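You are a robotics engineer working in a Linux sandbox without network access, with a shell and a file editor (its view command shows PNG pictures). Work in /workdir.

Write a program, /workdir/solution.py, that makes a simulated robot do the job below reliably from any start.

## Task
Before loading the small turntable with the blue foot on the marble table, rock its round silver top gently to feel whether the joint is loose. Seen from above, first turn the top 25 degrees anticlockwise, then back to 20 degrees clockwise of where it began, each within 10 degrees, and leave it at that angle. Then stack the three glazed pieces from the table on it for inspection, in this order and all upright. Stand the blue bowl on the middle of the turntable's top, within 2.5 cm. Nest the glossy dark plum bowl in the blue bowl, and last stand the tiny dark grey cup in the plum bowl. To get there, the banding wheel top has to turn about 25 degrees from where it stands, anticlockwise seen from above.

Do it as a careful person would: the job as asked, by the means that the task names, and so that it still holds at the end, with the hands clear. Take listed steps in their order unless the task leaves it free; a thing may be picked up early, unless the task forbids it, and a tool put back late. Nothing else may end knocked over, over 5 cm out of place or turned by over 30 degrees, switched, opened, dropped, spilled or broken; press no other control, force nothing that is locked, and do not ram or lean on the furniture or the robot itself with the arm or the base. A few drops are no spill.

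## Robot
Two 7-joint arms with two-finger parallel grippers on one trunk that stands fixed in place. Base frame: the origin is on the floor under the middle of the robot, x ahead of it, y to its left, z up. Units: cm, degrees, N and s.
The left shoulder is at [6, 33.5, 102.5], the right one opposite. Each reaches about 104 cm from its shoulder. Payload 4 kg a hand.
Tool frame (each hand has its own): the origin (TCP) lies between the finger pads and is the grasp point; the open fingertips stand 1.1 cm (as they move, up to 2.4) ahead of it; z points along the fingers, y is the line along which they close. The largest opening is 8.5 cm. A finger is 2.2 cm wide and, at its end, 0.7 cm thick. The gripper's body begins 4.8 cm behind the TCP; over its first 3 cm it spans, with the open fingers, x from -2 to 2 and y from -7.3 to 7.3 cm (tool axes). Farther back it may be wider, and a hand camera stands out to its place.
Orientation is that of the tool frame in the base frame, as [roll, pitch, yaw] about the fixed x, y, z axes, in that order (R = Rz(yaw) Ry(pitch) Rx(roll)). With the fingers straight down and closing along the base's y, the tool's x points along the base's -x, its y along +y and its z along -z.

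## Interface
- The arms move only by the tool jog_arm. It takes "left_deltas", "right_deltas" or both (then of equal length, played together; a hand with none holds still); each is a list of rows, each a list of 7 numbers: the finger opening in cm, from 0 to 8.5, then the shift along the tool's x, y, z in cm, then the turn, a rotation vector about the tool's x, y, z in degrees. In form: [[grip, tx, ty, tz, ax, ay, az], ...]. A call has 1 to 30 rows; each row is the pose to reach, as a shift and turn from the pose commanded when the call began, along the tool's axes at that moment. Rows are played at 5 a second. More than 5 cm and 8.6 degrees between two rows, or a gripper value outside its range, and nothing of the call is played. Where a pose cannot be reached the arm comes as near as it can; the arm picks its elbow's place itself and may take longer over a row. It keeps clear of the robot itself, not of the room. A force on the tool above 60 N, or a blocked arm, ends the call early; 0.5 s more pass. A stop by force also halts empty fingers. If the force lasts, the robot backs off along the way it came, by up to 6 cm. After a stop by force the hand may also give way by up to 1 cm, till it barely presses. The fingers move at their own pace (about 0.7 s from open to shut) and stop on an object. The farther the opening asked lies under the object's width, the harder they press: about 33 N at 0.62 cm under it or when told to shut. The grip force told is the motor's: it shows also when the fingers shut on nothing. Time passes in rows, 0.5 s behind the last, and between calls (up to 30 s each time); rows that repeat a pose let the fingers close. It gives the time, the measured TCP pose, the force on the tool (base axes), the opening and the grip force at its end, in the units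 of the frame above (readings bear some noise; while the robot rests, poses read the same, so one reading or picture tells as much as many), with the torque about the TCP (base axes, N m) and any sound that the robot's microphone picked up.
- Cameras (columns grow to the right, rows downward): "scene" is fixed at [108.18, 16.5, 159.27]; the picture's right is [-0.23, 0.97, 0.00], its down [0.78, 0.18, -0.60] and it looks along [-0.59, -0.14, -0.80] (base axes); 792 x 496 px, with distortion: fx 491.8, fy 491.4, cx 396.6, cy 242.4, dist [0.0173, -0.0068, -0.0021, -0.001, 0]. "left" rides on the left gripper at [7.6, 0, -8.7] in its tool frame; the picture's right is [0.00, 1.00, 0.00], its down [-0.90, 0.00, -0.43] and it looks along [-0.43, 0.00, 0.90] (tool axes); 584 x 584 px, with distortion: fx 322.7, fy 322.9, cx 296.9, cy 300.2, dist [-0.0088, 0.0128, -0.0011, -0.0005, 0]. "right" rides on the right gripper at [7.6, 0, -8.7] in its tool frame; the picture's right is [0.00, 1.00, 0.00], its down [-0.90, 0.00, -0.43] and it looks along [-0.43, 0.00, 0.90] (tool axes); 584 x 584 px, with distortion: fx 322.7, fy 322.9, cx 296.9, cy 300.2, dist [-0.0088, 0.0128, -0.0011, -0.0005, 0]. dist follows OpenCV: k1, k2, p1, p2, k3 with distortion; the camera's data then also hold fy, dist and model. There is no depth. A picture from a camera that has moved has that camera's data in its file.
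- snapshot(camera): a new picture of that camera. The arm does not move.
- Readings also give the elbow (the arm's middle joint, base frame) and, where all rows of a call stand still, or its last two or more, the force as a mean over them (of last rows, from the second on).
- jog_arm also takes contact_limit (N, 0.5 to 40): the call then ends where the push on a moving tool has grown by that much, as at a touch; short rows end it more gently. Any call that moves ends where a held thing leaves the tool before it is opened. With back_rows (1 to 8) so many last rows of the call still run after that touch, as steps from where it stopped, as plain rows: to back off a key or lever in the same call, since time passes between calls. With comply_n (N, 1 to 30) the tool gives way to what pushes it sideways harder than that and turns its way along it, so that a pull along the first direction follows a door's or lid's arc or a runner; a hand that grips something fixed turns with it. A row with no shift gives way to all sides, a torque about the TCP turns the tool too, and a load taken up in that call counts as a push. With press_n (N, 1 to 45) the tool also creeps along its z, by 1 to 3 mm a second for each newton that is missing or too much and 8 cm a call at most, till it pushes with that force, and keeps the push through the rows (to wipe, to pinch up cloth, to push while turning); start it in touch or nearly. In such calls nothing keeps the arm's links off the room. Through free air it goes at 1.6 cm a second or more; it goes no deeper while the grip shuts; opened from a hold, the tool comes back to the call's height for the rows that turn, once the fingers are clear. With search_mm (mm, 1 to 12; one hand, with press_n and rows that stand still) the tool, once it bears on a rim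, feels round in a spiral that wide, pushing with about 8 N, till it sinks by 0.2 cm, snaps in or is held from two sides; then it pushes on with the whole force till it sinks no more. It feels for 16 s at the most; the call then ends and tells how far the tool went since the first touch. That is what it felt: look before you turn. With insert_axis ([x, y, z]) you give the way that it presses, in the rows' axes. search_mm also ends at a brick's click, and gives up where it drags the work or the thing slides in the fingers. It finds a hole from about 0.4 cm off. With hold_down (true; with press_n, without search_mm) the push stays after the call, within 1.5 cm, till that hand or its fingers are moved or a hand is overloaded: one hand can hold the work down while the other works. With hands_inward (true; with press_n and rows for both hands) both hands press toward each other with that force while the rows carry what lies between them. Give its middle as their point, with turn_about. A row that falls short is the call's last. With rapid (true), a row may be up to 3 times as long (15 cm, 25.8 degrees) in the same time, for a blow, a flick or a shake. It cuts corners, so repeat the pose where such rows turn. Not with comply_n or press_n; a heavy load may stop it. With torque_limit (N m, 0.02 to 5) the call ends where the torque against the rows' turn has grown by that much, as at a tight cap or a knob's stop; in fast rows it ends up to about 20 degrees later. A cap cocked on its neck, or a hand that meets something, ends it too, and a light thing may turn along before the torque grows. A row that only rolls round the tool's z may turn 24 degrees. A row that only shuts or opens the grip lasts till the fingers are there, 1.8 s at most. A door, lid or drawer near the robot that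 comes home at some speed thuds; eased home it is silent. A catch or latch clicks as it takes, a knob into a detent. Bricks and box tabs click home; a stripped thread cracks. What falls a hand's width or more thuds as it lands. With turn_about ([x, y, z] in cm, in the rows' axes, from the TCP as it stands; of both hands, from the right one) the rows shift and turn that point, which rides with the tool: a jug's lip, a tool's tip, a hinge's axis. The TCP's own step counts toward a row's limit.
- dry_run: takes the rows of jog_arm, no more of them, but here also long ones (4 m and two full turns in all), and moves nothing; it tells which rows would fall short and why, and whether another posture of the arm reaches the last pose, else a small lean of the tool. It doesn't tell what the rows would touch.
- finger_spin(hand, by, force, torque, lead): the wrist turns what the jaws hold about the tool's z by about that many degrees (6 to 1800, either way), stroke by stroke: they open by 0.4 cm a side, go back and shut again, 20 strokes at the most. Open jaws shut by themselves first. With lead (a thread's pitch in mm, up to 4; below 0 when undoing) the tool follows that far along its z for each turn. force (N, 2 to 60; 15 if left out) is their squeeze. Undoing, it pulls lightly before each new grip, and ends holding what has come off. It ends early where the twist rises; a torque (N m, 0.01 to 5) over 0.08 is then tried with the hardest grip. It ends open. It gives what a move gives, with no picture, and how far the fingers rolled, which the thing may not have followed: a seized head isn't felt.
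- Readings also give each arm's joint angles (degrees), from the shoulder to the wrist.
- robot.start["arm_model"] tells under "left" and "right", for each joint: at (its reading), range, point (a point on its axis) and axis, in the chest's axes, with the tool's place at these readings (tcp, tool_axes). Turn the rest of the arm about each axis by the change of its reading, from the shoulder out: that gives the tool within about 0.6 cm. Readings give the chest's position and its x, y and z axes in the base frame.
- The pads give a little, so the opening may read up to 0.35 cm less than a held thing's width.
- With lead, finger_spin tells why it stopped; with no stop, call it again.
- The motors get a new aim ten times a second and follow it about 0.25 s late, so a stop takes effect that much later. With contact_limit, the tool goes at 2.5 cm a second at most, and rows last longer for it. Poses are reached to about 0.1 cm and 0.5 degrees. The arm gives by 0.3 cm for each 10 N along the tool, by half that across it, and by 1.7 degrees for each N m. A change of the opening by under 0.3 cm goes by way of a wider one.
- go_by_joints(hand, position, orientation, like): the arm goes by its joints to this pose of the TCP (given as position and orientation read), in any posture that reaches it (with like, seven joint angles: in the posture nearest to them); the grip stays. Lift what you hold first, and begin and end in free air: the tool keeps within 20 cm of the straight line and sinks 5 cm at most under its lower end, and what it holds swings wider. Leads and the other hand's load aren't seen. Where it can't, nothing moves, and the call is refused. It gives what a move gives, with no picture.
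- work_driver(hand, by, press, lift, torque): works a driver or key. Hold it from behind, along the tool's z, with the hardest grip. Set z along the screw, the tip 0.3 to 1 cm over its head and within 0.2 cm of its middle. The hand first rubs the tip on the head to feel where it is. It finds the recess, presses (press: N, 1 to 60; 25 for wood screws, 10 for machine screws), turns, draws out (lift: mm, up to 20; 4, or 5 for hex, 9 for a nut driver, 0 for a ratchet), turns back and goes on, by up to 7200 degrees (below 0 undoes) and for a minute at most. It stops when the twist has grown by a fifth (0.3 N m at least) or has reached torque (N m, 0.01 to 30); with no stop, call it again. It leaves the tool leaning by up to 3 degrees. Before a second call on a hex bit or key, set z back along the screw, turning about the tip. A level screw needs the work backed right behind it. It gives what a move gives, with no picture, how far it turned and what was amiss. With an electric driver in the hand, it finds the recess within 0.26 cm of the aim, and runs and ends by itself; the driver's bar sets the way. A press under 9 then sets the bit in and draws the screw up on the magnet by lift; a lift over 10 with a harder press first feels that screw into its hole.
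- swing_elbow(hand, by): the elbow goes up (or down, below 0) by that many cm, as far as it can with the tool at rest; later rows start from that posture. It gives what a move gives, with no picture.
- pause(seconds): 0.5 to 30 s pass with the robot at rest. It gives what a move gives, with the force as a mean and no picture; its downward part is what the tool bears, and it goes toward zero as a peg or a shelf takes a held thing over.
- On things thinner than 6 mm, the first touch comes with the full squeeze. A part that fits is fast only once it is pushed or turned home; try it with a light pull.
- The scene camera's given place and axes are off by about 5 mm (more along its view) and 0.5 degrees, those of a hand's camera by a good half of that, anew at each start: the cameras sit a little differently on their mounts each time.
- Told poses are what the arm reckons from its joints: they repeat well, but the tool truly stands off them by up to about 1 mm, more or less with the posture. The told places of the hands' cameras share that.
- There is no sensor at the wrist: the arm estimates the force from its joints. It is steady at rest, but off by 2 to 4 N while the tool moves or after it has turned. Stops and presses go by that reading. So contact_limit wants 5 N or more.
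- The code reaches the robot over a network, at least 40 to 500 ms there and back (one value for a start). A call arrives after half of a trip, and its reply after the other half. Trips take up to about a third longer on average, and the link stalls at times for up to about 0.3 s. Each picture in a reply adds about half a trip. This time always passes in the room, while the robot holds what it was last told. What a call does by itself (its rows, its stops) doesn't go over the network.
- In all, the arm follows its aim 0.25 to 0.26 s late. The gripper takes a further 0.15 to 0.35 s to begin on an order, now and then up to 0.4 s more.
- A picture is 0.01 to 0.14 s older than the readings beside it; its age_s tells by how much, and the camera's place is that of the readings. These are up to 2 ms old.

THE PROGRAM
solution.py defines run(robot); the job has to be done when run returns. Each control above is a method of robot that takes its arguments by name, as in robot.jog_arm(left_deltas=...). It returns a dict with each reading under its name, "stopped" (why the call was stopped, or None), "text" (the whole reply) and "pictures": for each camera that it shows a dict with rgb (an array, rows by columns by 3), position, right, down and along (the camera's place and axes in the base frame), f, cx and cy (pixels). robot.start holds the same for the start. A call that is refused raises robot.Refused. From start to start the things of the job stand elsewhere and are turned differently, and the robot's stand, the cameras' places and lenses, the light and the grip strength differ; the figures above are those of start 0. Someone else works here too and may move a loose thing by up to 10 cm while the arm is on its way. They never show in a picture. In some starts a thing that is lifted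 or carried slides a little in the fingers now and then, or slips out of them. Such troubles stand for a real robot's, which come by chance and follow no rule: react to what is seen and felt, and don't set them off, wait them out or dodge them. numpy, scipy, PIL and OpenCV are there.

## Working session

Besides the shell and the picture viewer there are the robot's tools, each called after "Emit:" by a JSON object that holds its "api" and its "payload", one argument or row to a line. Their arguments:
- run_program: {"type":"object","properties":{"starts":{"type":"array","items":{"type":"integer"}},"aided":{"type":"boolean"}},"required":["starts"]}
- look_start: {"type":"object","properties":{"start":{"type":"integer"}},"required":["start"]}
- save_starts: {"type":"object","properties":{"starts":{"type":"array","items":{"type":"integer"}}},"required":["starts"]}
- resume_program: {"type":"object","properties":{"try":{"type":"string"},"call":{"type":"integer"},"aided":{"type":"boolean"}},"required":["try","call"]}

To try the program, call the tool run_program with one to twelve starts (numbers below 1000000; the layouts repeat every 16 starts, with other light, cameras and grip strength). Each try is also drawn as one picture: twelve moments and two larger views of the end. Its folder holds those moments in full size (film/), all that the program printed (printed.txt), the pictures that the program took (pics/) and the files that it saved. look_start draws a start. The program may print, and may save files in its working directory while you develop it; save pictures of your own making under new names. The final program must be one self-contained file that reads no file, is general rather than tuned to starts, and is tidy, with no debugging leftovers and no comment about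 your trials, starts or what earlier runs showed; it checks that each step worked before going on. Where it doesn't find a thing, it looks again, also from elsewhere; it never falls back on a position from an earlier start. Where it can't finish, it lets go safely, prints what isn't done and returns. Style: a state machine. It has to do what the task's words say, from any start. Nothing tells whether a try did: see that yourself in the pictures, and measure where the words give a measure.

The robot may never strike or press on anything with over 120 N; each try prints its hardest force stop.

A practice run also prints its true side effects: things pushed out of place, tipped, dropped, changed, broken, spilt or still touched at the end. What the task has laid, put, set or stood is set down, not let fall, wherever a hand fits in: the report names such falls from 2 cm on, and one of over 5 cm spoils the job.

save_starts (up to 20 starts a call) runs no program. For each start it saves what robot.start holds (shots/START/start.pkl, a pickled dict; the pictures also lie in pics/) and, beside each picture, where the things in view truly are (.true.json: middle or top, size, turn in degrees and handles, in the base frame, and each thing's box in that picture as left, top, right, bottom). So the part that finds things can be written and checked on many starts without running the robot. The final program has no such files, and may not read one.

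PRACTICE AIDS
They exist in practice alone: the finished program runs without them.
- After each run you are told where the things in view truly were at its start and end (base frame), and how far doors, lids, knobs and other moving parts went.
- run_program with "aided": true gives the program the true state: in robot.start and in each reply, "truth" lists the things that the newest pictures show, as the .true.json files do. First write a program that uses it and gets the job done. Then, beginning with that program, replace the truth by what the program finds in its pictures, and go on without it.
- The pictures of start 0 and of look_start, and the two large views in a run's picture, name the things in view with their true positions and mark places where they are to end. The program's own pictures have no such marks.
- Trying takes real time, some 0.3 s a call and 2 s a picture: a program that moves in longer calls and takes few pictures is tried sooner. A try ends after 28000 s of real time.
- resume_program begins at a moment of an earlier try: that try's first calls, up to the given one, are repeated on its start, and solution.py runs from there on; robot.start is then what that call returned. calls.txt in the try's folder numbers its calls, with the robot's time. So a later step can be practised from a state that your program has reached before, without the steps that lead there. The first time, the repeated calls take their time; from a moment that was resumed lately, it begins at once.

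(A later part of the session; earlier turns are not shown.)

View /workdir/v/h.png

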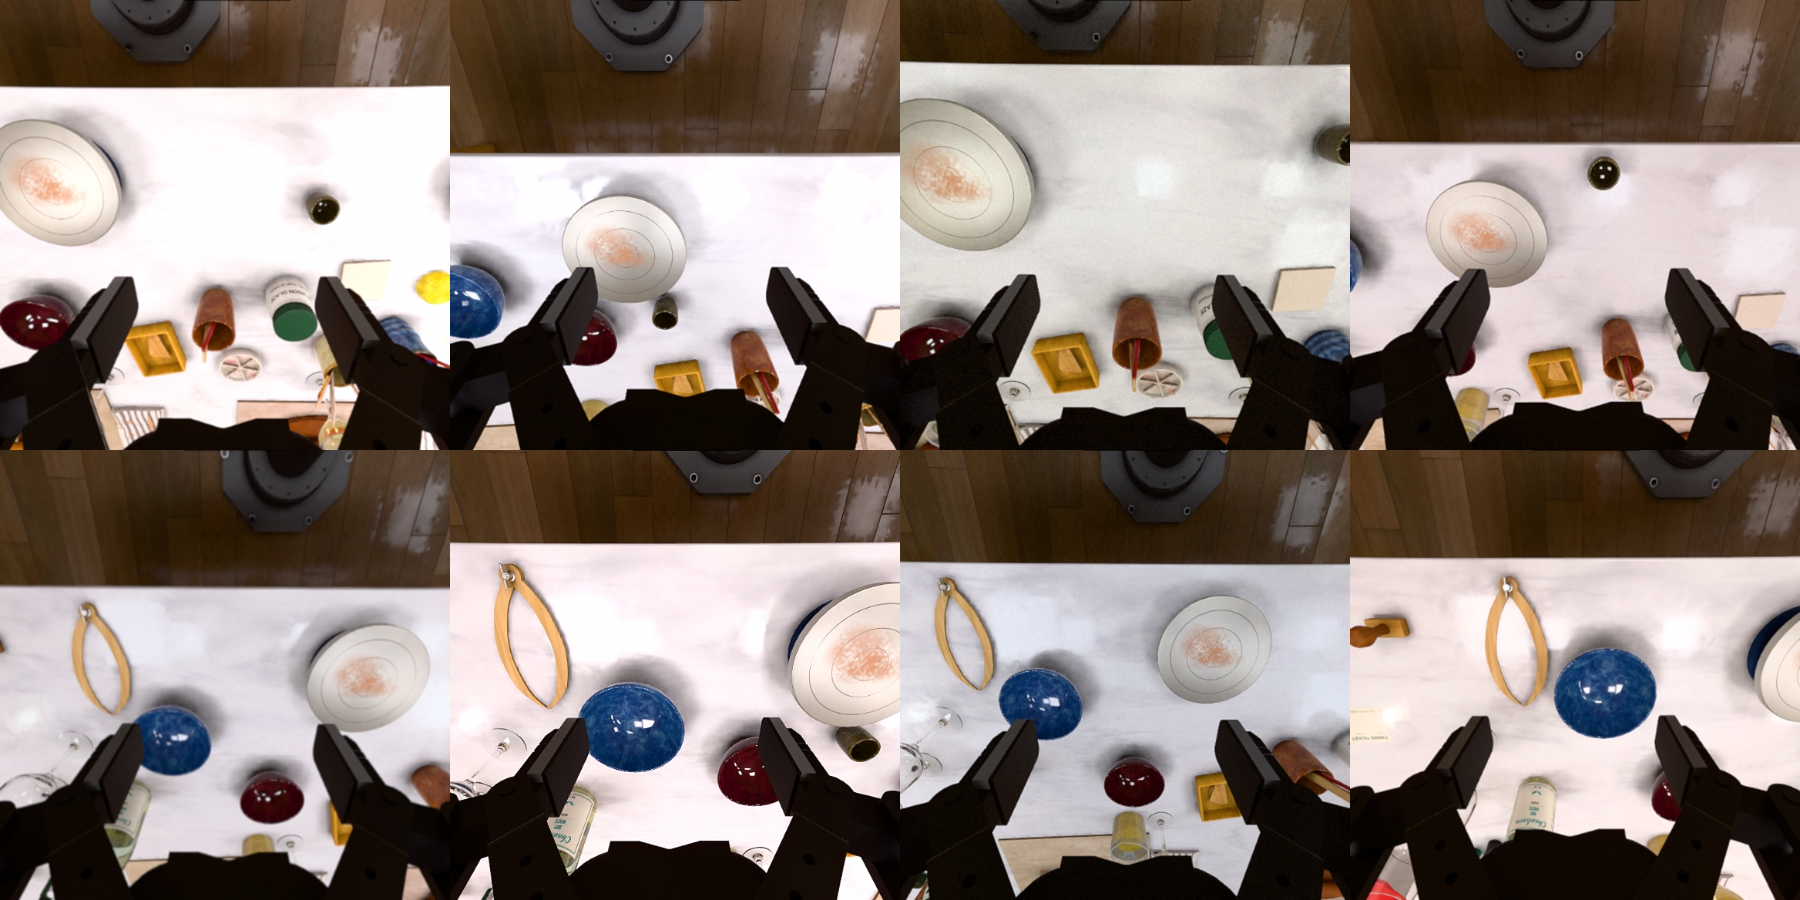

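View /workdir/v/z.png

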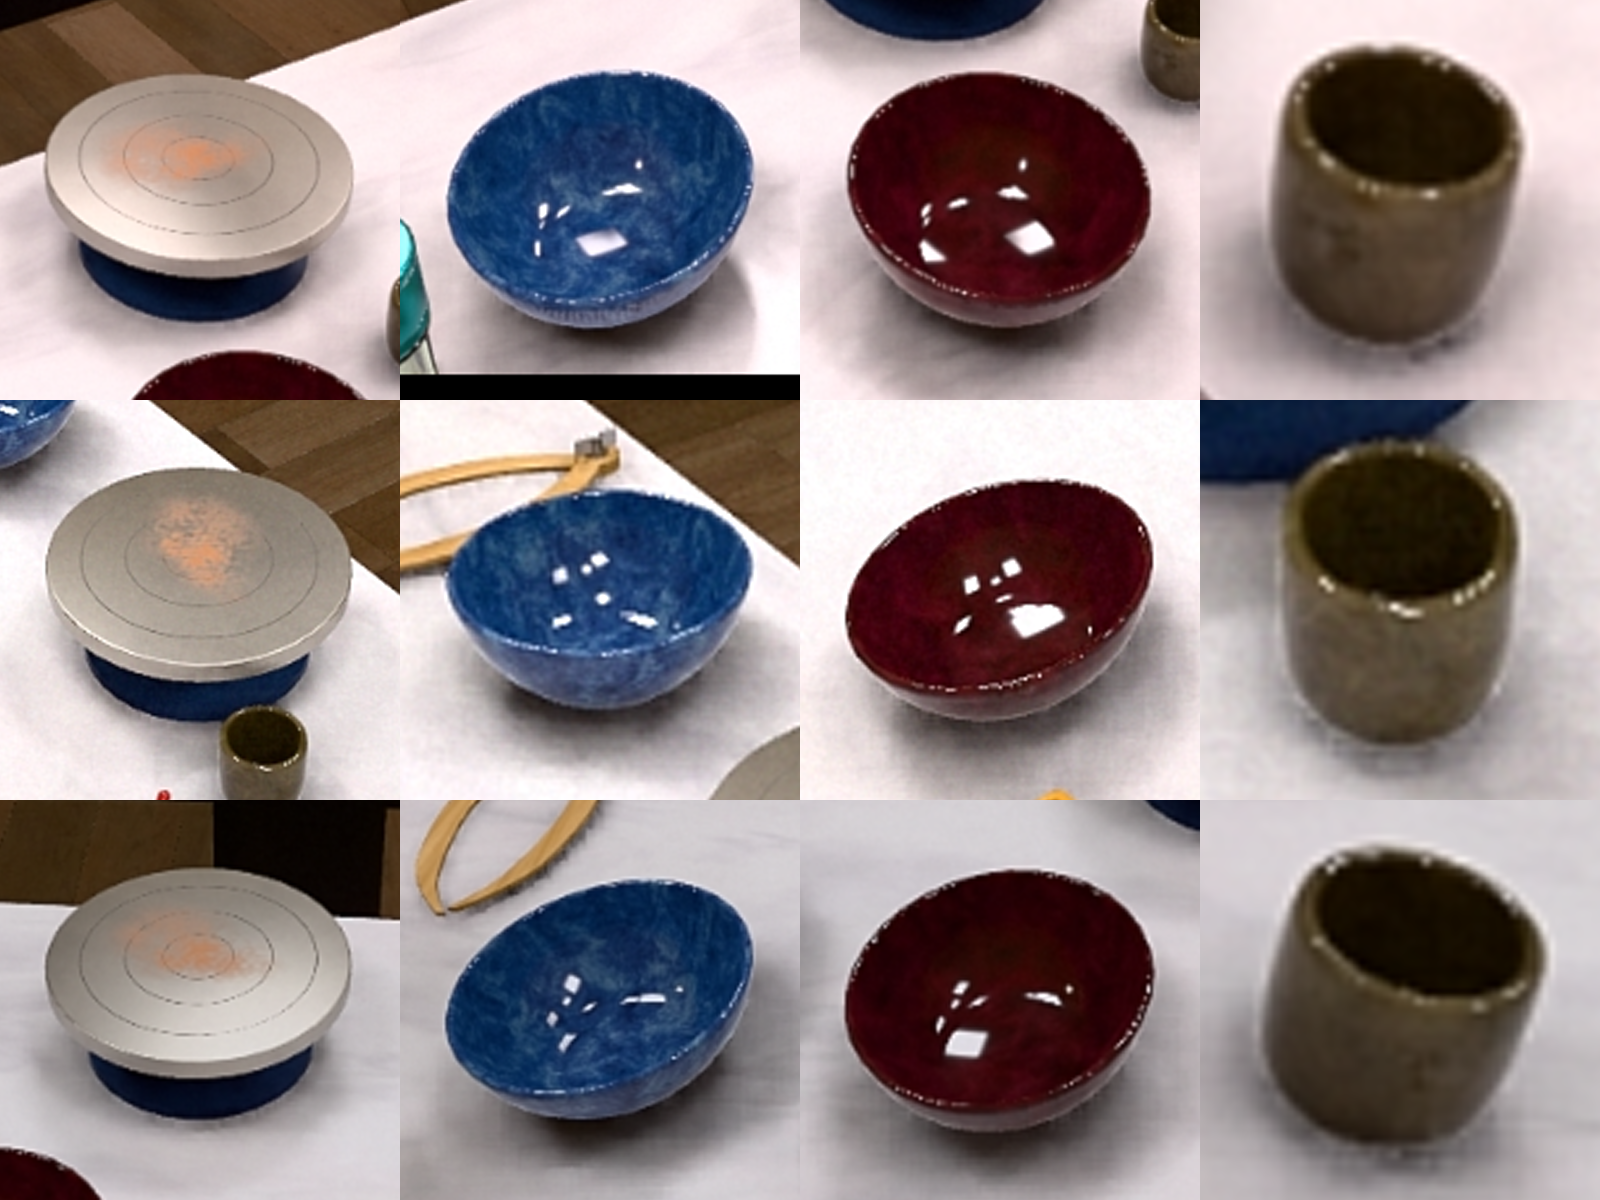

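```bash
cd /workdir; mkdir -p dev; cat > dev/lib0.py <<'EOF'
import numpy as np, cv2, pickle, json
from scipy.spatial.transform import Rotation as Rot
def rz(d): return Rot.from_euler('z',d,degrees=True).as_matrix()
def rv(v): return Rot.from_rotvec(v,degrees=True).as_matrix()
DOWN=np.diag([-1.,1,-1])
class Rig:
    def __init__(s,robot):
        s.r=robot; s.last=robot.start; s.grip={h:min(8.5,robot.start[h+'_opening']) for h in('left','right')}; s.truth=robot.start.get('truth'); s.n=0
    def pose(s,h):
        return np.array(s.last[h+'_position']),Rot.from_euler('xyz',s.last[h+'_orientation'],degrees=True).as_matrix()
    def take(s,rep):
        if 'left_position' in rep or 'right_position' in rep: s.last={**s.last,**rep}
        if rep.get('truth'): s.truth=rep['truth']
        return rep
    def log(s,h,tag=''):
        l=s.last
        print(tag,'t',l['time_s'],l[h+'_position'],l[h+'_orientation'],'F',l[h+'_contact_force'],'M',l[h+'_moment'],'open',l[h+'_opening'],l[h+'_gripper_force'],'J',l[h+'_joint angles'],l['stopped'])
    def move(s,h,p=None,R=None,grip=None,step=3.,turn=7.,hold=0,**kw):
        p0,R0=s.pose(h)
        p=p0 if p is None else np.array(p,float); R=R0 if R is None else R
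        if grip is not None: s.grip[h]=grip
        while True:
            p0,R0=s.pose(h)
            d=R0.T@(p-p0); w=Rot.from_matrix(R0.T@R).as_rotvec(degrees=True)
            n=max(1,int(np.ceil(max(np.linalg.norm(d)/step,np.linalg.norm(w)/turn))))
            rows=[[s.grip[h],*(d*i/n),*(w*i/n)] for i in range(1,n+1)]
            rows+= [rows[-1]]*hold
            rep=s.take(s.r.jog_arm(**{h+'_deltas':[[float(x) for x in r] for r in rows[:30]]},**kw))
            if len(rows)<=30 or rep['stopped']: return rep
    def snap(s,c,tag=''):
        rep=s.take(s.r.snapshot(camera=c)); s.n+=1
        pickle.dump({**s.last,**rep},open(f'snap{s.n:02d}_{c}_{tag}.pkl','wb'))
        return rep['pictures'][c]
    def things(s):
        T=s.truth['things'] if isinstance(s.truth,dict) else s.truth
        o={}
        for t in T:
            if t['name']=='banding wheel top': o['top']=t
            if t['name']=='banding wheel': o['wheel']=t
            if t['name']=='glazed cup' and 'centre' in t: o['cup']=t
            if t['name']=='glazed bowl' and 'centre' in t: o['blue' if max(t['size'])>14 else 'plum']=t
        return o
    def show(s,tag=''):
        print('TRUTH',tag,{k:(t['centre'],t.get('now'),t.get('yaw'),t.get('tilt'),t.get('foot_top_z')) for k,t in s.things().items()})
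EOF
cat > dev/e1.py <<'EOF'
def run(robot):
    g=Rig(robot); T=g.things(); g.show()
    c=np.array(T['top']['centre']); b=np.array(T['blue']['centre'])
    h='left'
    rep=g.move(h,[c[0],c[1],96],DOWN); print(rep['text']); print(rep.keys(), rep['pictures'].keys())
    g.snap(h,'above'); g.show()
    g.move(h,[c[0],c[1],85],DOWN); g.log(h)
    rep=g.move(h,[c[0],c[1],82.8],DOWN,step=0.15,contact_limit=5); print(rep['text'])
    g.snap(h,'touch'); g.show()
    rep=g.take(robot.jog_arm(left_deltas=[[8.5,0,0,0,0,0,0]]*3+[[8.5,0,0,0,0,0,-2.5*i] for i in range(1,11)]+[[8.5,0,0,0,0,0,-25]]*2,press_n=8)); print(rep['text'])
    g.snap(h,'t25'); g.show()
    rep=g.take(robot.jog_arm(left_deltas=[[8.5,0,0,0,0,0,0]]*3+[[8.5,0,0,0,0,0,2.5*i] for i in range(1,19)]+[[8.5,0,0,0,0,0,45]]*2,press_n=8)); print(rep['text'])
    g.snap(h,'t-20'); g.show()
    p,R=g.pose(h)
    g.move(h,p+[0,0,3],step=1); g.log(h)
    g.move(h,[c[0],c[1],96],DOWN); g.snap(h,'after'); g.show()
    g.move(h,[42,25,105],DOWN)
    h='right'
    # side view of the blue bowl: camera below the tool, looking level
    R=rv([0,-60,0])@DOWN
    rep=g.move(h,[b[0]-13,b[1],92],R); g.log(h)
    g.snap(h,'side'); g.snap('scene')
    g.move(h,[b[0]-8,b[1],100],R); 
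    g.move(h,[b[0]+7,b[1],91],DOWN); g.log(h)
    g.snap(h,'top'); 
    g.move(h,grip=0,hold=4); g.snap(h,'shut'); g.log(h); g.snap('scene')
    g.move(h,grip=3,hold=4); g.snap(h,'3'); g.log(h)
EOF
cat dev/lib0.py dev/e1.py > solution.py
```

```text
(no output)
```

Emit:
{"api": "run_program", "payload": {
  "starts": [0],
  "aided": true
}}

```text
start 0: the program ran to its end; ended at 37 s after 24 calls; force stops 0; side effects: none; picture: runs/002_start0/film.png
truly, at the start (base frame, cm): banding wheel top middle [60.0, 1.0, 81.7], turned to 90.0 degrees (shut 0.0, open 360.0); glazed bowl middle [56.8, -25.0, 79.1], turned -97.0 degrees; banding wheel plate top [60.0, 1.0, 82.4], turned 180.0 degrees; glazed bowl middle [81.7, -9.6, 78.8], turned -121.0 degrees; glazed bowl top [56.8, -25.0, 76.6], turned -97.0 degrees; glazed cup middle [51.1, 31.0, 78.3], turned 139.0 degrees; plum bowl top [81.7, -9.6, 76.6], turned -121.0 degrees; calliper wing nut middle [50.5, -42.0, 77.4], turned to 0.0 degrees (shut 0.0, open 180.0); banding wheel middle [60.0, 1.0, 78.1], turned 90.0 degrees; calliper leg middle [57.9, -39.7, 76.6], turned to 0.0 degrees (shut 0.0, open 60.0); wooden callipers middle [59.3, -43.8, 76.9], turned 180.0 degrees
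truly, at the end (base frame, cm): banding wheel top middle [60.0, 1.0, 81.7], turned to 69.5 degrees (shut 0.0, open 360.0); glazed bowl middle [56.8, -25.0, 79.1], turned -97.0 degrees; banding wheel plate top [60.0, 1.0, 82.4], turned 159.0 degrees; glazed bowl middle [81.7, -9.6, 78.8], turned -121.0 degrees; glazed bowl top [56.8, -25.0, 76.6], turned -97.0 degrees; glazed cup middle [51.1, 31.0, 78.3], turned 139.0 degrees; plum bowl top [81.7, -9.6, 76.6], turned -121.0 degrees; calliper leg middle [57.9, -39.7, 76.6], turned to 0.0 degrees (shut 0.0, open 60.0); wooden callipers middle [59.3, -43.8, 76.9], turned 180.0 degrees; wine glass middle [77.0, -51.0, 85.7], turned 180.0 degrees; banding wheel middle [60.0, 1.0, 78.1], turned 90.0 degrees; white wine bottle middle [90.0, -41.0, 90.8], turned -100.0 degrees; lid middle [90.0, -41.0, 104.7], turned -100.0 degrees; rubber stamp middle [56.0, -60.0, 79.5], turned -90.0 degrees; wine glass middle [89.0, -59.0, 85.7], turned 180.0 degrees
truly, parts that move: banding wheel top turns from 0 (shut) to 360 (open) degrees: 90 at the start, 69.5 to 115.4 on the way, 69.5 at the end; calliper wing nut turns from 0 (shut) to 180 (open) degrees: 0 at the start, 0 to 0 on the way, 0 at the end; calliper leg turns from 0 (shut) to 60 (open) degrees: 0 at the start, 0 to 0 on the way, 0 at the end
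blue': ([56.8, -25.0, 79.1], None, -97.0, 0, [76.0, 82.3]), 'plum': ([81.7, -9.6, 78.8], None, -121.0, 0, [76.0, 81.7]), 'cup': ([51.1, 31.0, 78.3], None, 139.0, 0, [76.0, 80.6]), 'wheel': ([60.0, 1.0, 78.1], None, 90.0, 0, [76.0, 80.2])}
time_s: 17.4
left_position: [60.06, 0.94, 83.51]
left_orientation: [180.0, 0.4, 160.3]
left_contact_force: [-2.0, 0.2, 7.5]
left_mean force: [-1.88, 0.14, 7.42]
left_moment: [0.15, -0.06, -0.13]
left_opening: 8.57
left_gripper_force: 0.4
left_joint angles: [17.6, 57.8, -31.7, 59.4, 28.5, 69.2, 153.2]
left_elbow: [39.98, 22.88, 125.18]
right_position: [40.51, -21.73, 110.0]
right_orientation: [180.0, 0.1, -180.0]
right_contact_force: [0.5, 0.4, -0.7]
right_mean force: [0.57, 0.21, -0.66]
right_moment: [-0.03, 0.15, 0.01]
right_opening: 8.51
right_gripper_force: 0.0
right_joint angles: [-36.2, 19.6, -74.6, 87.7, 18.9, 87.0, 141.5]
right_elbow: [16.3, -41.79, 142.31]
left joints allow a turn about the tool's z of: [30.0, -360.0]
chest position: [-0.01, 0.01, 102.47]
chest axes: [[1.0, 0.0, 0.0002], [0.0, 1.0, 0.0], [-0.0002, 0.0, 1.0]]
TRUTH  {'top': ([60.0, 1.0, 81.7], 70.6, None, None, None), 'blue': ([56.8, -25.0, 79.1], None, -97.0, 0, [76.0, 82.3]), 'plum': ([81.7, -9.6, 78.8], None, -121.0, 0, [76.0, 81.7]), 'cup': ([51.1, 31.0, 78.3], None, 139.0, 0, [76.0, 80.6]), 'wheel': ([60.0, 1.0, 78.1], None, 90.0, 0, [76.0, 80.2])}
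 t 19.1 [60.02, 0.99, 85.97] [-180.0, 0.3, 160.3] F [-1.2, 0.0, -2.1] M [-0.15, 0.11, -0.28] open 8.51 0.1 J [17.6, 56.3, -32.2, 57.9, 27.8, 72.1, 153.8] None
TRUTH  {'top': ([60.0, 1.0, 81.7], 69.5, None, None, None), 'blue': ([56.8, -25.0, 79.1], None, -97.0, 0, [76.0, 82.3]), 'plum': ([81.7, -9.6, 78.8], None, -121.0, 0, [76.0, 81.7]), 'cup': ([51.1, 31.0, 78.3], None, 139.0, 0, [76.0, 80.6]), 'wheel': ([60.0, 1.0, 78.1], None, 90.0, 0, [76.0, 80.2])}
 t 27.2 [42.97, -24.21, 96.64] [-179.8, 44.6, 179.8] F [0.1, -0.1, -0.9] M [0.11, -0.04, 0.02] open 8.51 0.1 J [-96.5, -1.8, -119.6, 144.4, 114.6, 16.7, 46.4] None
 t 31.4 [63.79, -25.02, 91.03] [179.6, -0.1, -179.9] F [-0.2, 0.3, -0.1] M [0.04, 0.08, -0.06] open 8.51 0.0 J [-154.3, -49.3, -135.7, 66.1, 146.7, -76.8, 15.5] None
 t 34.4 [63.84, -24.99, 91.05] [179.5, 0.2, -179.9] F [-0.2, -0.3, -0.1] M [0.12, 0.16, 0.04] open 0.0 26.7 J [-154.3, -49.2, -135.6, 66.4, 146.5, -76.4, 15.7] None
 t 37.0 [63.84, -24.99, 91.06] [179.5, 0.2, -179.9] F [-0.1, 0.1, -0.5] M [0.0, 0.18, 0.1] open 3.01 0.1 J [-154.3, -49.1, -135.6, 66.4, 146.5, -76.4, 15.7] None
```

```bash
cd /workdir; ls runs/002_start0 runs/002_start0/pics; cat runs/002_start0/calls.txt | cut -c1-200; grep -v -e right_ -e chest -e elbow runs/002_start0/printed.txt | cut -c1-400
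```

```text
runs/002_start0:
calls.txt
film
film.png
pics
printed.txt
snap01_left_above.pkl
snap02_left_touch.pkl
snap03_left_t25.pkl
snap04_left_t-20.pkl
snap05_left_after.pkl
snap06_right_side.pkl
snap07_scene_.pkl
snap08_right_top.pkl
snap09_right_shut.pkl
snap10_scene_.pkl
snap11_right_3.pkl
solution.py

runs/002_start0/pics:
000_left.json
000_left.png
000_right.json
000_right.png
000_scene.json
000_scene.png
002_left.json
002_left.png
006_left.json
006_left.png
008_left.json
008_left.png
011_left.json
011_left.png
014_left.json
014_left.png
018_right.json
018_right.png
019_scene.json
019_scene.png
022_right.json
022_right.png
025_right.json
025_right.png
026_scene.json
026_scene.png
028_right.json
028_right.png
1 2.6 s jog_arm
2 2.8 s snapshot
3 4.5 s jog_arm
4 7.9 s jog_arm
5 8.1 s snapshot
6 11.8 s jog_arm
7 12.0 s snapshot
8 17.4 s jog_arm
9 17.6 s snapshot
10 19.1 s jog_arm
11 20.6 s jog_arm
12 20.8 s snapshot
13 23.8 s jog_arm
14 27.2 s jog_arm
15 27.3 s snapshot
16 27.6 s snapshot
17 28.9 s jog_arm
18 31.4 s jog_arm
19 31.6 s snapshot
20 34.4 s jog_arm
21 34.6 s snapshot
22 34.9 s snapshot
23 37.0 s jog_arm
24 37.2 s snapshot
TRUTH  {'top': ([60.0, 1.0, 81.7], 90.0, None, None, None), 'blue': ([56.8, -25.0, 79.1], None, -97.0, 0, [76.0, 82.3]), 'plum': ([81.7, -9.6, 78.8], None, -121.0, 0, [76.0, 81.7]), 'cup': ([51.1, 31.0, 78.3], None, 139.0, 0, [76.0, 80.6]), 'wheel': ([60.0, 1.0, 78.1], None, 90.0, 0, [76.0, 80.2])}
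time_s: 2.6
left_position: [60.02, 1.01, 95.99]
left_orientation: [179.9, -0.1, 179.9]
left_contact_force: [-1.0, -1.0, -1.8]
left_moment: [0.13, -0.28, -0.21]
left_opening: 8.51
left_gripper_force: 0.0
left_joint angles: [20.7, 51.4, -28.4, 46.6, 21.9, 86.1, 139.1]
left joints allow a turn about the tool's z of: [40.0, -340.0]
TRUTH  {'top': ([60.0, 1.0, 81.7], 90.0, None, None, None), 'blue': ([56.8, -25.0, 79.1], None, -97.0, 0, [76.0, 82.3]), 'plum': ([81.7, -9.6, 78.8], None, -121.0, 0, [76.0, 81.7]), 'cup': ([51.1, 31.0, 78.3], None, 139.0, 0, [76.0, 80.6]), 'wheel': ([60.0, 1.0, 78.1], None, 90.0, 0, [76.0, 80.2])}
 t 4.5 [59.97, 0.98, 84.95] [180.0, 0.0, -180.0] F [-0.3, -1.0, -0.9] M [0.21, -0.33, -0.01] open 8.51 0.0 J [19.4, 56.1, -27.4, 58.3, 23.8, 70.5, 136.2] None
time_s: 7.9
left_position: [60.05, 1.02, 83.54]
left_orientation: [180.0, 0.0, 179.9]
left_contact_force: [-0.5, 0.4, 1.6]
left_moment: [0.07, 0.02, -0.11]
left_opening: 8.51
left_gripper_force: 0.4
left_joint angles: [19.3, 57.1, -27.1, 59.1, 24.2, 68.8, 135.9]
left joints allow a turn about the tool's z of: [50.0, -350.0]
stopped in row 13 (left hand): the force on the tool changed by as much as was asked; the commanded pose now lies on the row's line, as far along as the tool got
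TRUTH  {'top': ([60.0, 1.0, 81.7], 90.0, None, None, None), 'blue': ([56.8, -25.0, 79.1], None, -97.0, 0, [76.0, 82.3]), 'plum': ([81.7, -9.6, 78.8], None, -121.0, 0, [76.0, 81.7]), 'cup': ([51.1, 31.0, 78.3], None, 139.0, 0, [76.0, 80.6]), 'wheel': ([60.0, 1.0, 78.1], None, 90.0, 0, [76.0, 80.2])}
time_s: 11.8
left_position: [60.05, 1.0, 83.53]
left_orientation: [-180.0, 0.1, -154.7]
left_contact_force: [-3.0, 2.1, 7.7]
left_mean force: [-2.89, 2.13, 7.81]
left_moment: [-0.21, 0.3, -0.1]
left_opening: 8.57
left_gripper_force: 0.2
left_joint angles: [21.5, 56.1, -21.7, 59.2, 19.5, 67.8, 113.1]
left joints allow a turn about the tool's z of: [70.0, -330.0]
TRUTH  {'top': ([60.0, 1.0, 81.7], 115.4, None, None, None), 'blue': ([56.8, -25.0, 79.1], None, -97.0, 0, [76.0, 82.3]), 'plum': ([81.7, -9.6, 78.8], None, -121.0, 0, [76.0, 81.7]), 'cup': ([51.1, 31.0, 78.3], None, 139.0, 0, [76.0, 80.6]), 'wheel': ([60.0, 1.0, 78.1], None, 90.0, 0, [76.0, 80.2])}
time_s: 17.4
left_position: [60.06, 0.94, 83.51]
left_orientation: [180.0, 0.4, 160.3]
left_contact_force: [-2.0, 0.2, 7.5]
left_mean force: [-1.88, 0.14, 7.42]
left_moment: [0.15, -0.06, -0.13]
left_opening: 8.57
left_gripper_force: 0.4
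left_joint angles: [17.6, 57.8, -31.7, 59.4, 28.5, 69.2, 153.2]
left joints allow a turn about the tool's z of: [30.0, -360.0]
TRUTH  {'top': ([60.0, 1.0, 81.7], 70.6, None, None, None), 'blue': ([56.8, -25.0, 79.1], None, -97.0, 0, [76.0, 82.3]), 'plum': ([81.7, -9.6, 78.8], None, -121.0, 0, [76.0, 81.7]), 'cup': ([51.1, 31.0, 78.3], None, 139.0, 0, [76.0, 80.6]), 'wheel': ([60.0, 1.0, 78.1], None, 90.0, 0, [76.0, 80.2])}
 t 19.1 [60.02, 0.99, 85.97] [-180.0, 0.3, 160.3] F [-1.2, 0.0, -2.1] M [-0.15, 0.11, -0.28] open 8.51 0.1 J [17.6, 56.3, -32.2, 57.9, 27.8, 72.1, 153.8] None
TRUTH  {'top': ([60.0, 1.0, 81.7], 69.5, None, None, None), 'blue': ([56.8, -25.0, 79.1], None, -97.0, 0, [76.0, 82.3]), 'plum': ([81.7, -9.6, 78.8], None, -121.0, 0, [76.0, 81.7]), 'cup': ([51.1, 31.0, 78.3], None, 139.0, 0, [76.0, 80.6]), 'wheel': ([60.0, 1.0, 78.1], None, 90.0, 0, [76.0, 80.2])}
 t 27.2 [42.97, -24.21, 96.64] [-179.8, 44.6, 179.8] F [0.1, -0.1, -0.9] M [0.11, -0.04, 0.02] open 8.51 0.1 J [-96.5, -1.8, -119.6, 144.4, 114.6, 16.7, 46.4] None
 t 31.4 [63.79, -25.02, 91.03] [179.6, -0.1, -179.9] F [-0.2, 0.3, -0.1] M [0.04, 0.08, -0.06] open 8.51 0.0 J [-154.3, -49.3, -135.7, 66.1, 146.7, -76.8, 15.5] None
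 t 34.4 [63.84, -24.99, 91.05] [179.5, 0.2, -179.9] F [-0.2, -0.3, -0.1] M [0.12, 0.16, 0.04] open 0.0 26.7 J [-154.3, -49.2, -135.6, 66.4, 146.5, -76.4, 15.7] None
 t 37.0 [63.84, -24.99, 91.06] [179.5, 0.2, -179.9] F [-0.1, 0.1, -0.5] M [0.0, 0.18, 0.1] open 3.01 0.1 J [-154.3, -49.1, -135.6, 66.4, 146.5, -76.4, 15.7] None
```

View /workdir/runs/002_start0/film.png

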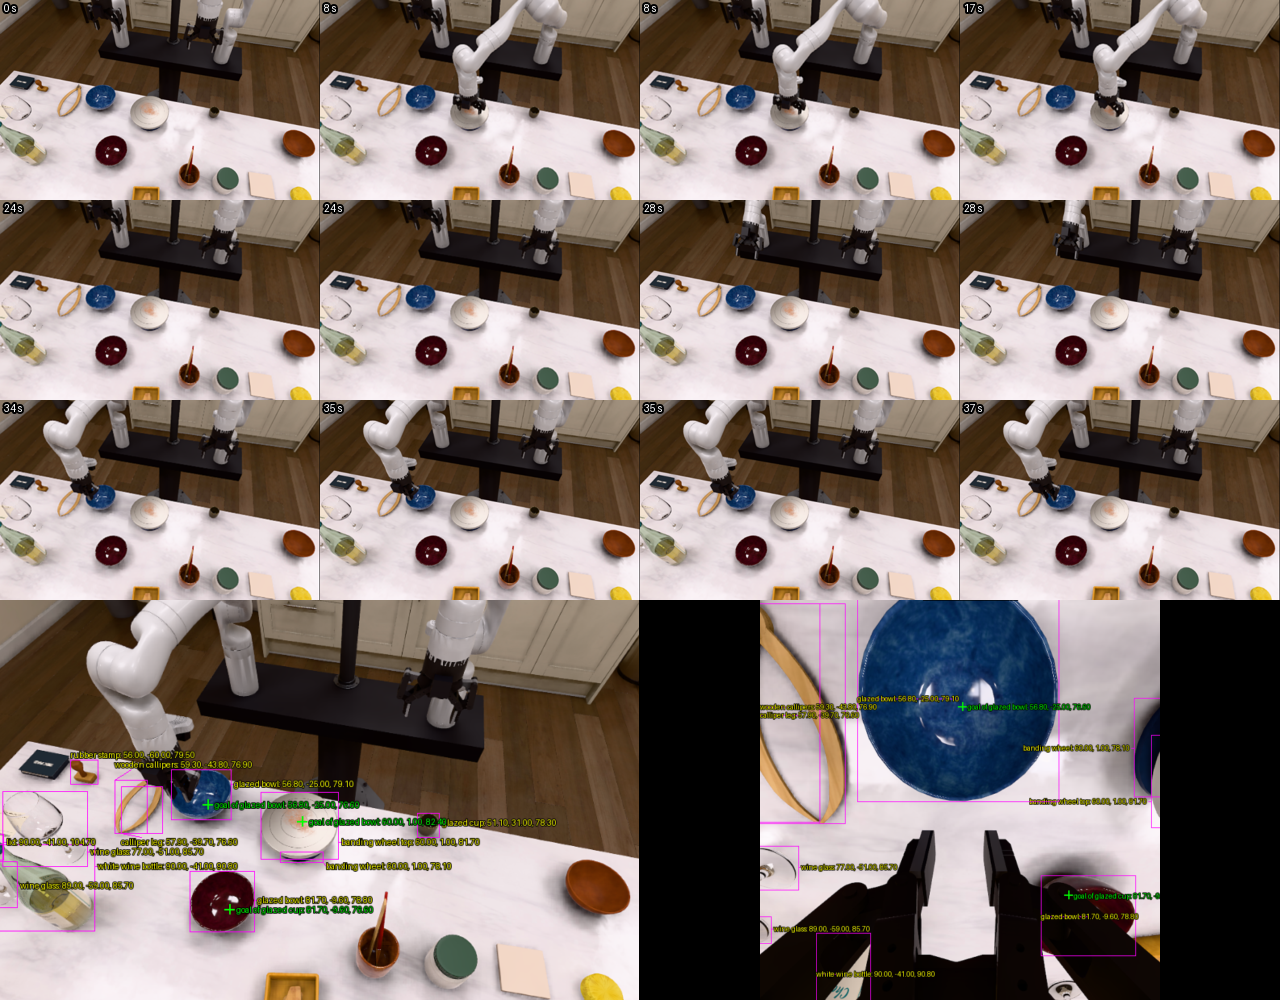

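```bash
cd /workdir; cat > dev/mont.py <<'EOF'
import sys,cv2,numpy as np,os
out=sys.argv[1]; cols=int(sys.argv[2]); H=int(sys.argv[3]); fs=sys.argv[4:]
ims=[]
for f in fs:
    im=cv2.imread(f); s=min(H/im.shape[0],H/im.shape[1]) ; im=cv2.resize(im,None,fx=s,fy=s,interpolation=cv2.INTER_AREA if s<1 else cv2.INTER_CUBIC)
    c=np.zeros((H,H,3),np.uint8); c[:im.shape[0],:im.shape[1]]=im[:H,:H]
    cv2.putText(c,os.path.basename(f)[:-4],(5,18),0,0.55,(0,200,0),2); ims.append(c)
while len(ims)%cols: ims.append(ims[0]*0)
cv2.imwrite(out,np.vstack([np.hstack(ims[i:i+cols]) for i in range(0,len(ims),cols)]))
EOF
cd runs/002_start0/pics; python3 /workdir/dev/mont.py /workdir/v/m.png 3 584 002_left.png 006_left.png 014_left.png 018_right.png 025_right.png 028_right.png
```

```text
(no output)
```

View /workdir/v/m.png

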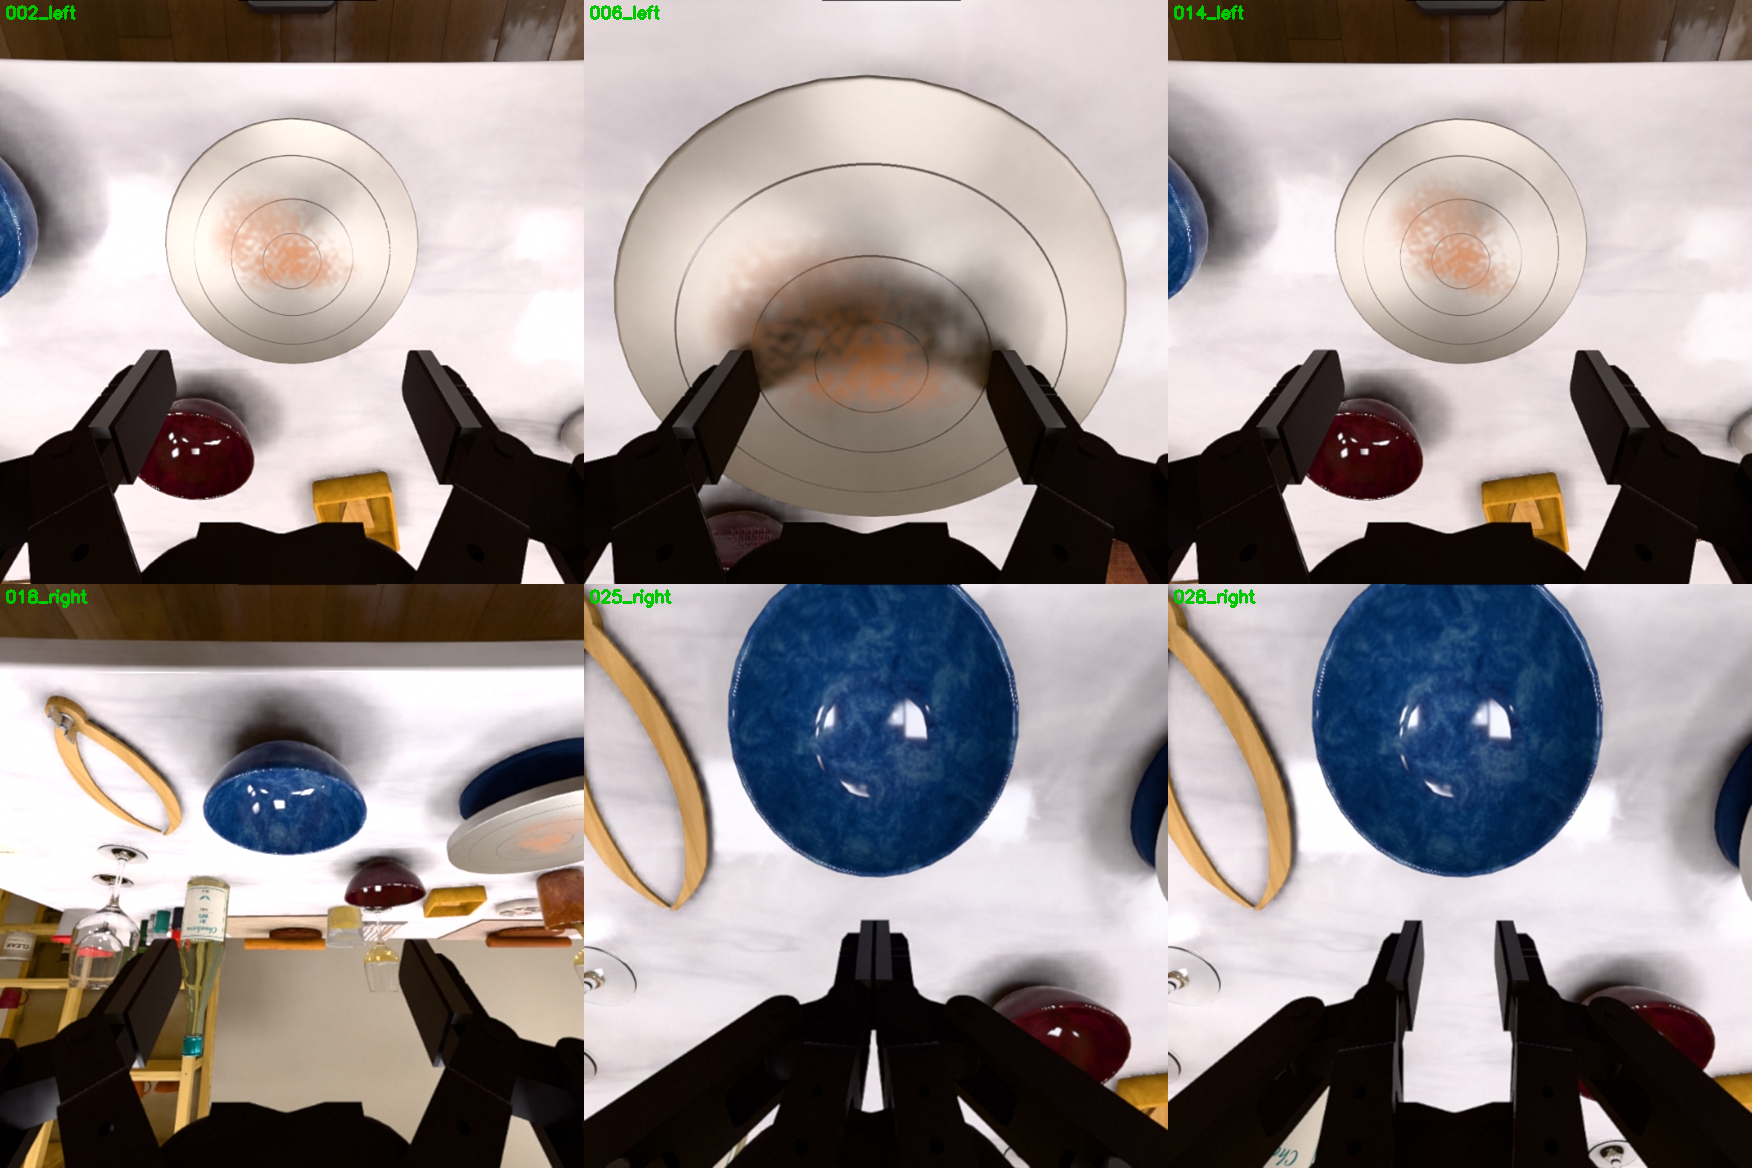

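```bash
cd /workdir; cat > dev/prof.py <<'EOF'
import numpy as np,cv2,pickle,json
from scipy.optimize import least_squares
from scipy.spatial.transform import Rotation as Rot
def proj(p,P):
    R=np.array([p['right'],p['down'],p['along']]); q=(P-p['position'])@R.T
    x=q[:,0]/q[:,2];y=q[:,1]/q[:,2];k1,k2,p1,p2,k3=p['dist'];r=x*x+y*y;g=1+k1*r+k2*r*r
    return np.c_[p['f']*(x*g+2*p1*x*y+p2*(r+2*x*x))+p['cx'],p['fy']*(y*g+p1*(r+2*y*y)+2*p2*x*y)+p['cy']]
d=pickle.load(open('runs/002_start0/snap06_right_side.pkl','rb')); p=d['pictures']['right']
im=p['rgb'][:,:,::-1]
S=7
def crop(x0,y0,w,h): return cv2.resize(im[y0:y0+h,x0:x0+w],None,fx=S,fy=S,interpolation=cv2.INTER_CUBIC)
c=crop(190,140,200,140)
a=np.linspace(0,2*np.pi,90)
for r,z in [(2.9,0),(2.9,.5),(4.4,1.4),(5.6,2.7),(6.5,4.3),(7.12,6.2)]:
    P=np.c_[r*1.025*np.cos(a),r*.975*np.sin(a),z+0*a]@Rot.from_euler('z',-97,degrees=True).as_matrix().T+[56.8,-25,76]
    u=(proj(p,P)-[190,140]+.5)*S
    for q in u: cv2.circle(c,tuple(int(v) for v in q),1,(0,255,255),-1)
cv2.imwrite('v/p.png',c[::-1])
EOF
python3 dev/prof.py
```

```text
(no output)
```

View /workdir/v/p.png

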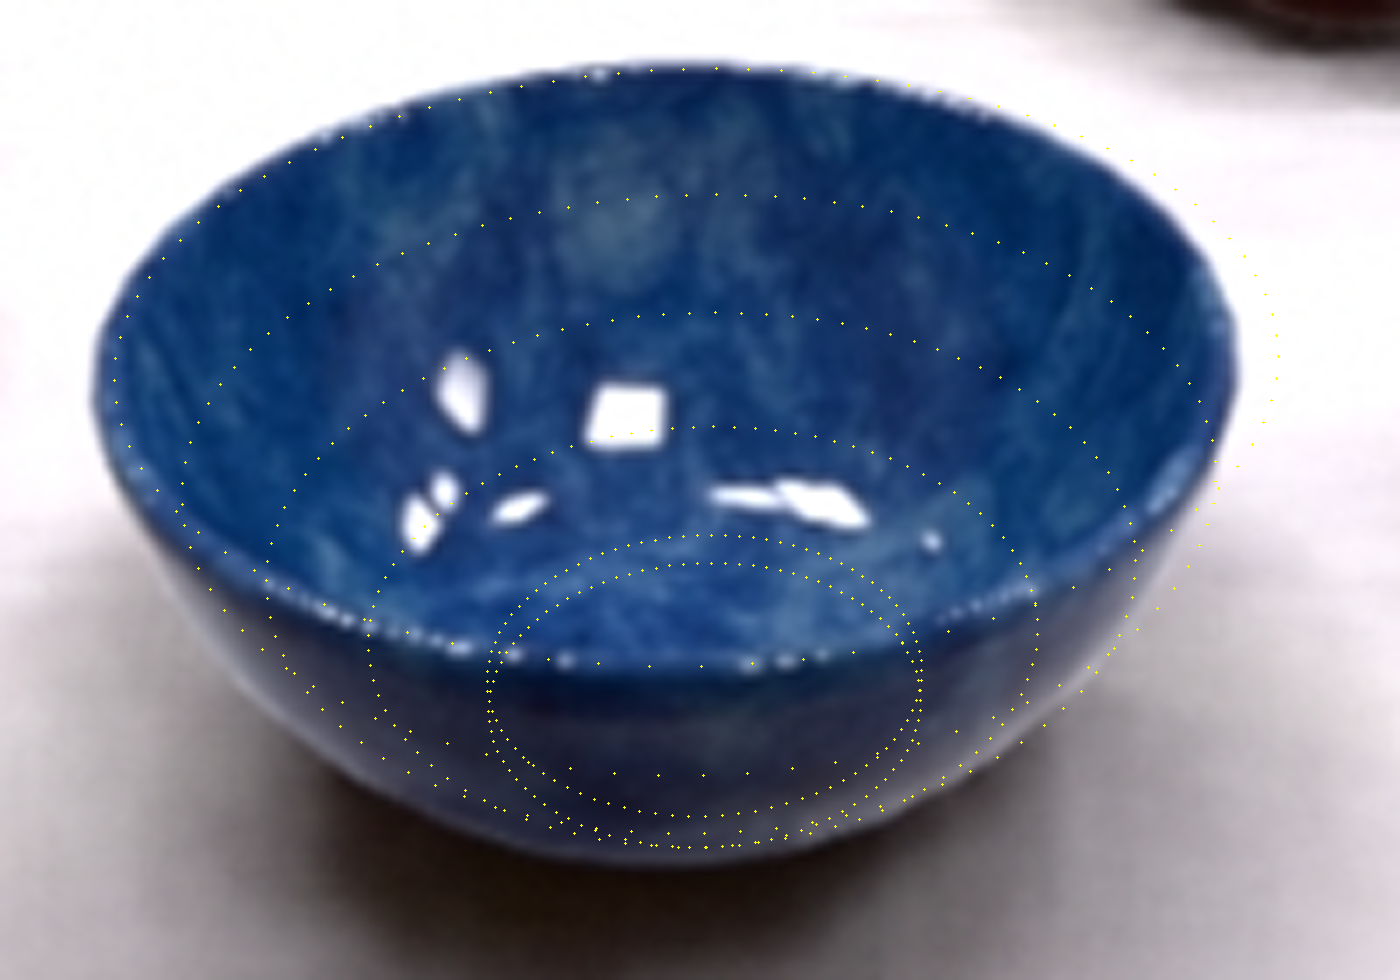

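```bash
cd /workdir; cat > dev/e2.py <<'EOF'
def rimR(az,tilt):
    # az: direction from the grasp point to the bowl's middle
    u=np.array([np.cos(np.radians(az)),np.sin(np.radians(az)),0]); t=np.radians(tilt)
    z=u*np.sin(t)+np.array([0,0,-np.cos(t)]); y=u*np.cos(t)+np.array([0,0,np.sin(t)])
    return np.c_[np.cross(y,z),y,z],u
def rad(t,az):
    a,b=t['size'][0]/2,t['size'][1]/2; d=np.radians(az-t['yaw'])
    return np.hypot(a*np.cos(d),b*np.sin(d))
def run(robot):
    g=Rig(robot); T=g.things(); g.show()
    c=np.array(T['top']['centre']); h='right'
    g.move('left',[c[0]-3,c[1]+21,95],rv([-35,0,0])@rz(0)@DOWN)
    for name,depth,tilt,H,base in [('blue',2.3,16,6.3,82.4),('plum',1.4,13,5.7,83.0)]:
        while True:
            g.snap('scene'); t=g.things()[name]; b=np.array(t['centre'])
            az=20; R,u=rimR(az,tilt); r=rad(t,az)-0.22
            off=-u*r+[0,0,H]-R[:,2]*(2.4-depth)
            P=np.array([b[0],b[1],76])+off
            g.move(h,P-R[:,2]*16,R,grip=4); g.log(h,'look'); g.snap(h,name+'look')
            g.move(h,P-R[:,2]*5,R); g.snap(h,name+'pre'); g.show('pre')
            if np.linalg.norm(np.array(g.things()[name]['centre'])-b)<0.3: break
        g.move(h,P,R,step=1); g.log(h,'at'); g.snap(h,name+'at')
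        g.move(h,grip=1.5,hold=2);g.move(h,grip=0,hold=3); g.log(h,'shut'); g.snap(h,name+'shut'); g.show('shut')
        g.move(h,P+[0,0,2],R,step=.5,hold=3); g.log(h,'lift'); g.snap(h,name+'lift'); g.show('lift')
        Q=np.array([c[0],c[1],base])+off
        up=3 if name=='blue' else 8
        g.move(h,[P[0],P[1],Q[2]+up],R,step=2)
        g.move(h,Q+[0,0,up],R,step=2,hold=3); g.log(h,'over'); g.snap(h,name+'over'); g.snap('left',name+'over'); g.snap('scene',name+'over'); g.show('over')
        t=g.things()[name]; Q[:2]+=c[:2]-t['centre'][:2]
        g.move(h,Q+[0,0,2.5],R,step=1,hold=2); g.log(h,'low'); g.snap(h,name+'low'); g.show('low')
        g.move(h,Q+[0,0,-.6],R,step=.15,contact_limit=5); g.log(h,'down'); g.snap(h,name+'down'); g.snap('left',name+'down'); g.show('down')
        g.move(h,grip=1.4,hold=3); g.log(h,'open'); g.snap(h,name+'open'); g.show('open')
        p,R=g.pose(h)
        g.move(h,p-R[:,2]*4,step=.7); g.move(h,p-R[:,2]*14,grip=4); g.snap(h,name+'done'); g.show('done')
    g.move(h,[45,-25,103],R)
    h='left'
    while True:
        g.snap('scene'); b=np.array(g.things()['cup']['centre'])
        g.move(h,[b[0],b[1],95],DOWN,grip=7); g.snap(h,'cuplook')
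        g.move(h,[b[0],b[1],85],DOWN); g.snap(h,'cuppre')
        if np.linalg.norm(np.array(g.things()['cup']['centre'])-b)<0.3: break
    g.move(h,[b[0],b[1],79.8],DOWN,step=1); g.snap(h,'cupat')
    g.move(h,grip=3.8,hold=3); g.log(h,'shut'); g.snap(h,'cupshut'); g.show()
    g.move(h,[b[0],b[1],95],DOWN,step=2); g.move(h,[c[0],c[1],95],DOWN,step=2); g.log(h,'over');g.snap(h,'cupover'); g.snap('scene','cupover'); g.show()
    g.move(h,[c[0],c[1],89],DOWN,step=1,hold=2);  g.move(h,[c[0],c[1],86.8],DOWN,step=.15,contact_limit=5); g.log(h,'down');g.snap(h,'cupdown'); g.show()
    g.move(h,grip=5.8,hold=3); g.move(h,[c[0],c[1],94],DOWN,step=1); g.move(h,[c[0],c[1],102],DOWN); g.snap(h,'cupdone'); g.show()
    g.move(h,[42,25,105],DOWN); g.snap('scene','end')
EOF
cat dev/lib0.py dev/e2.py > solution.py
```

```text
(no output)
```

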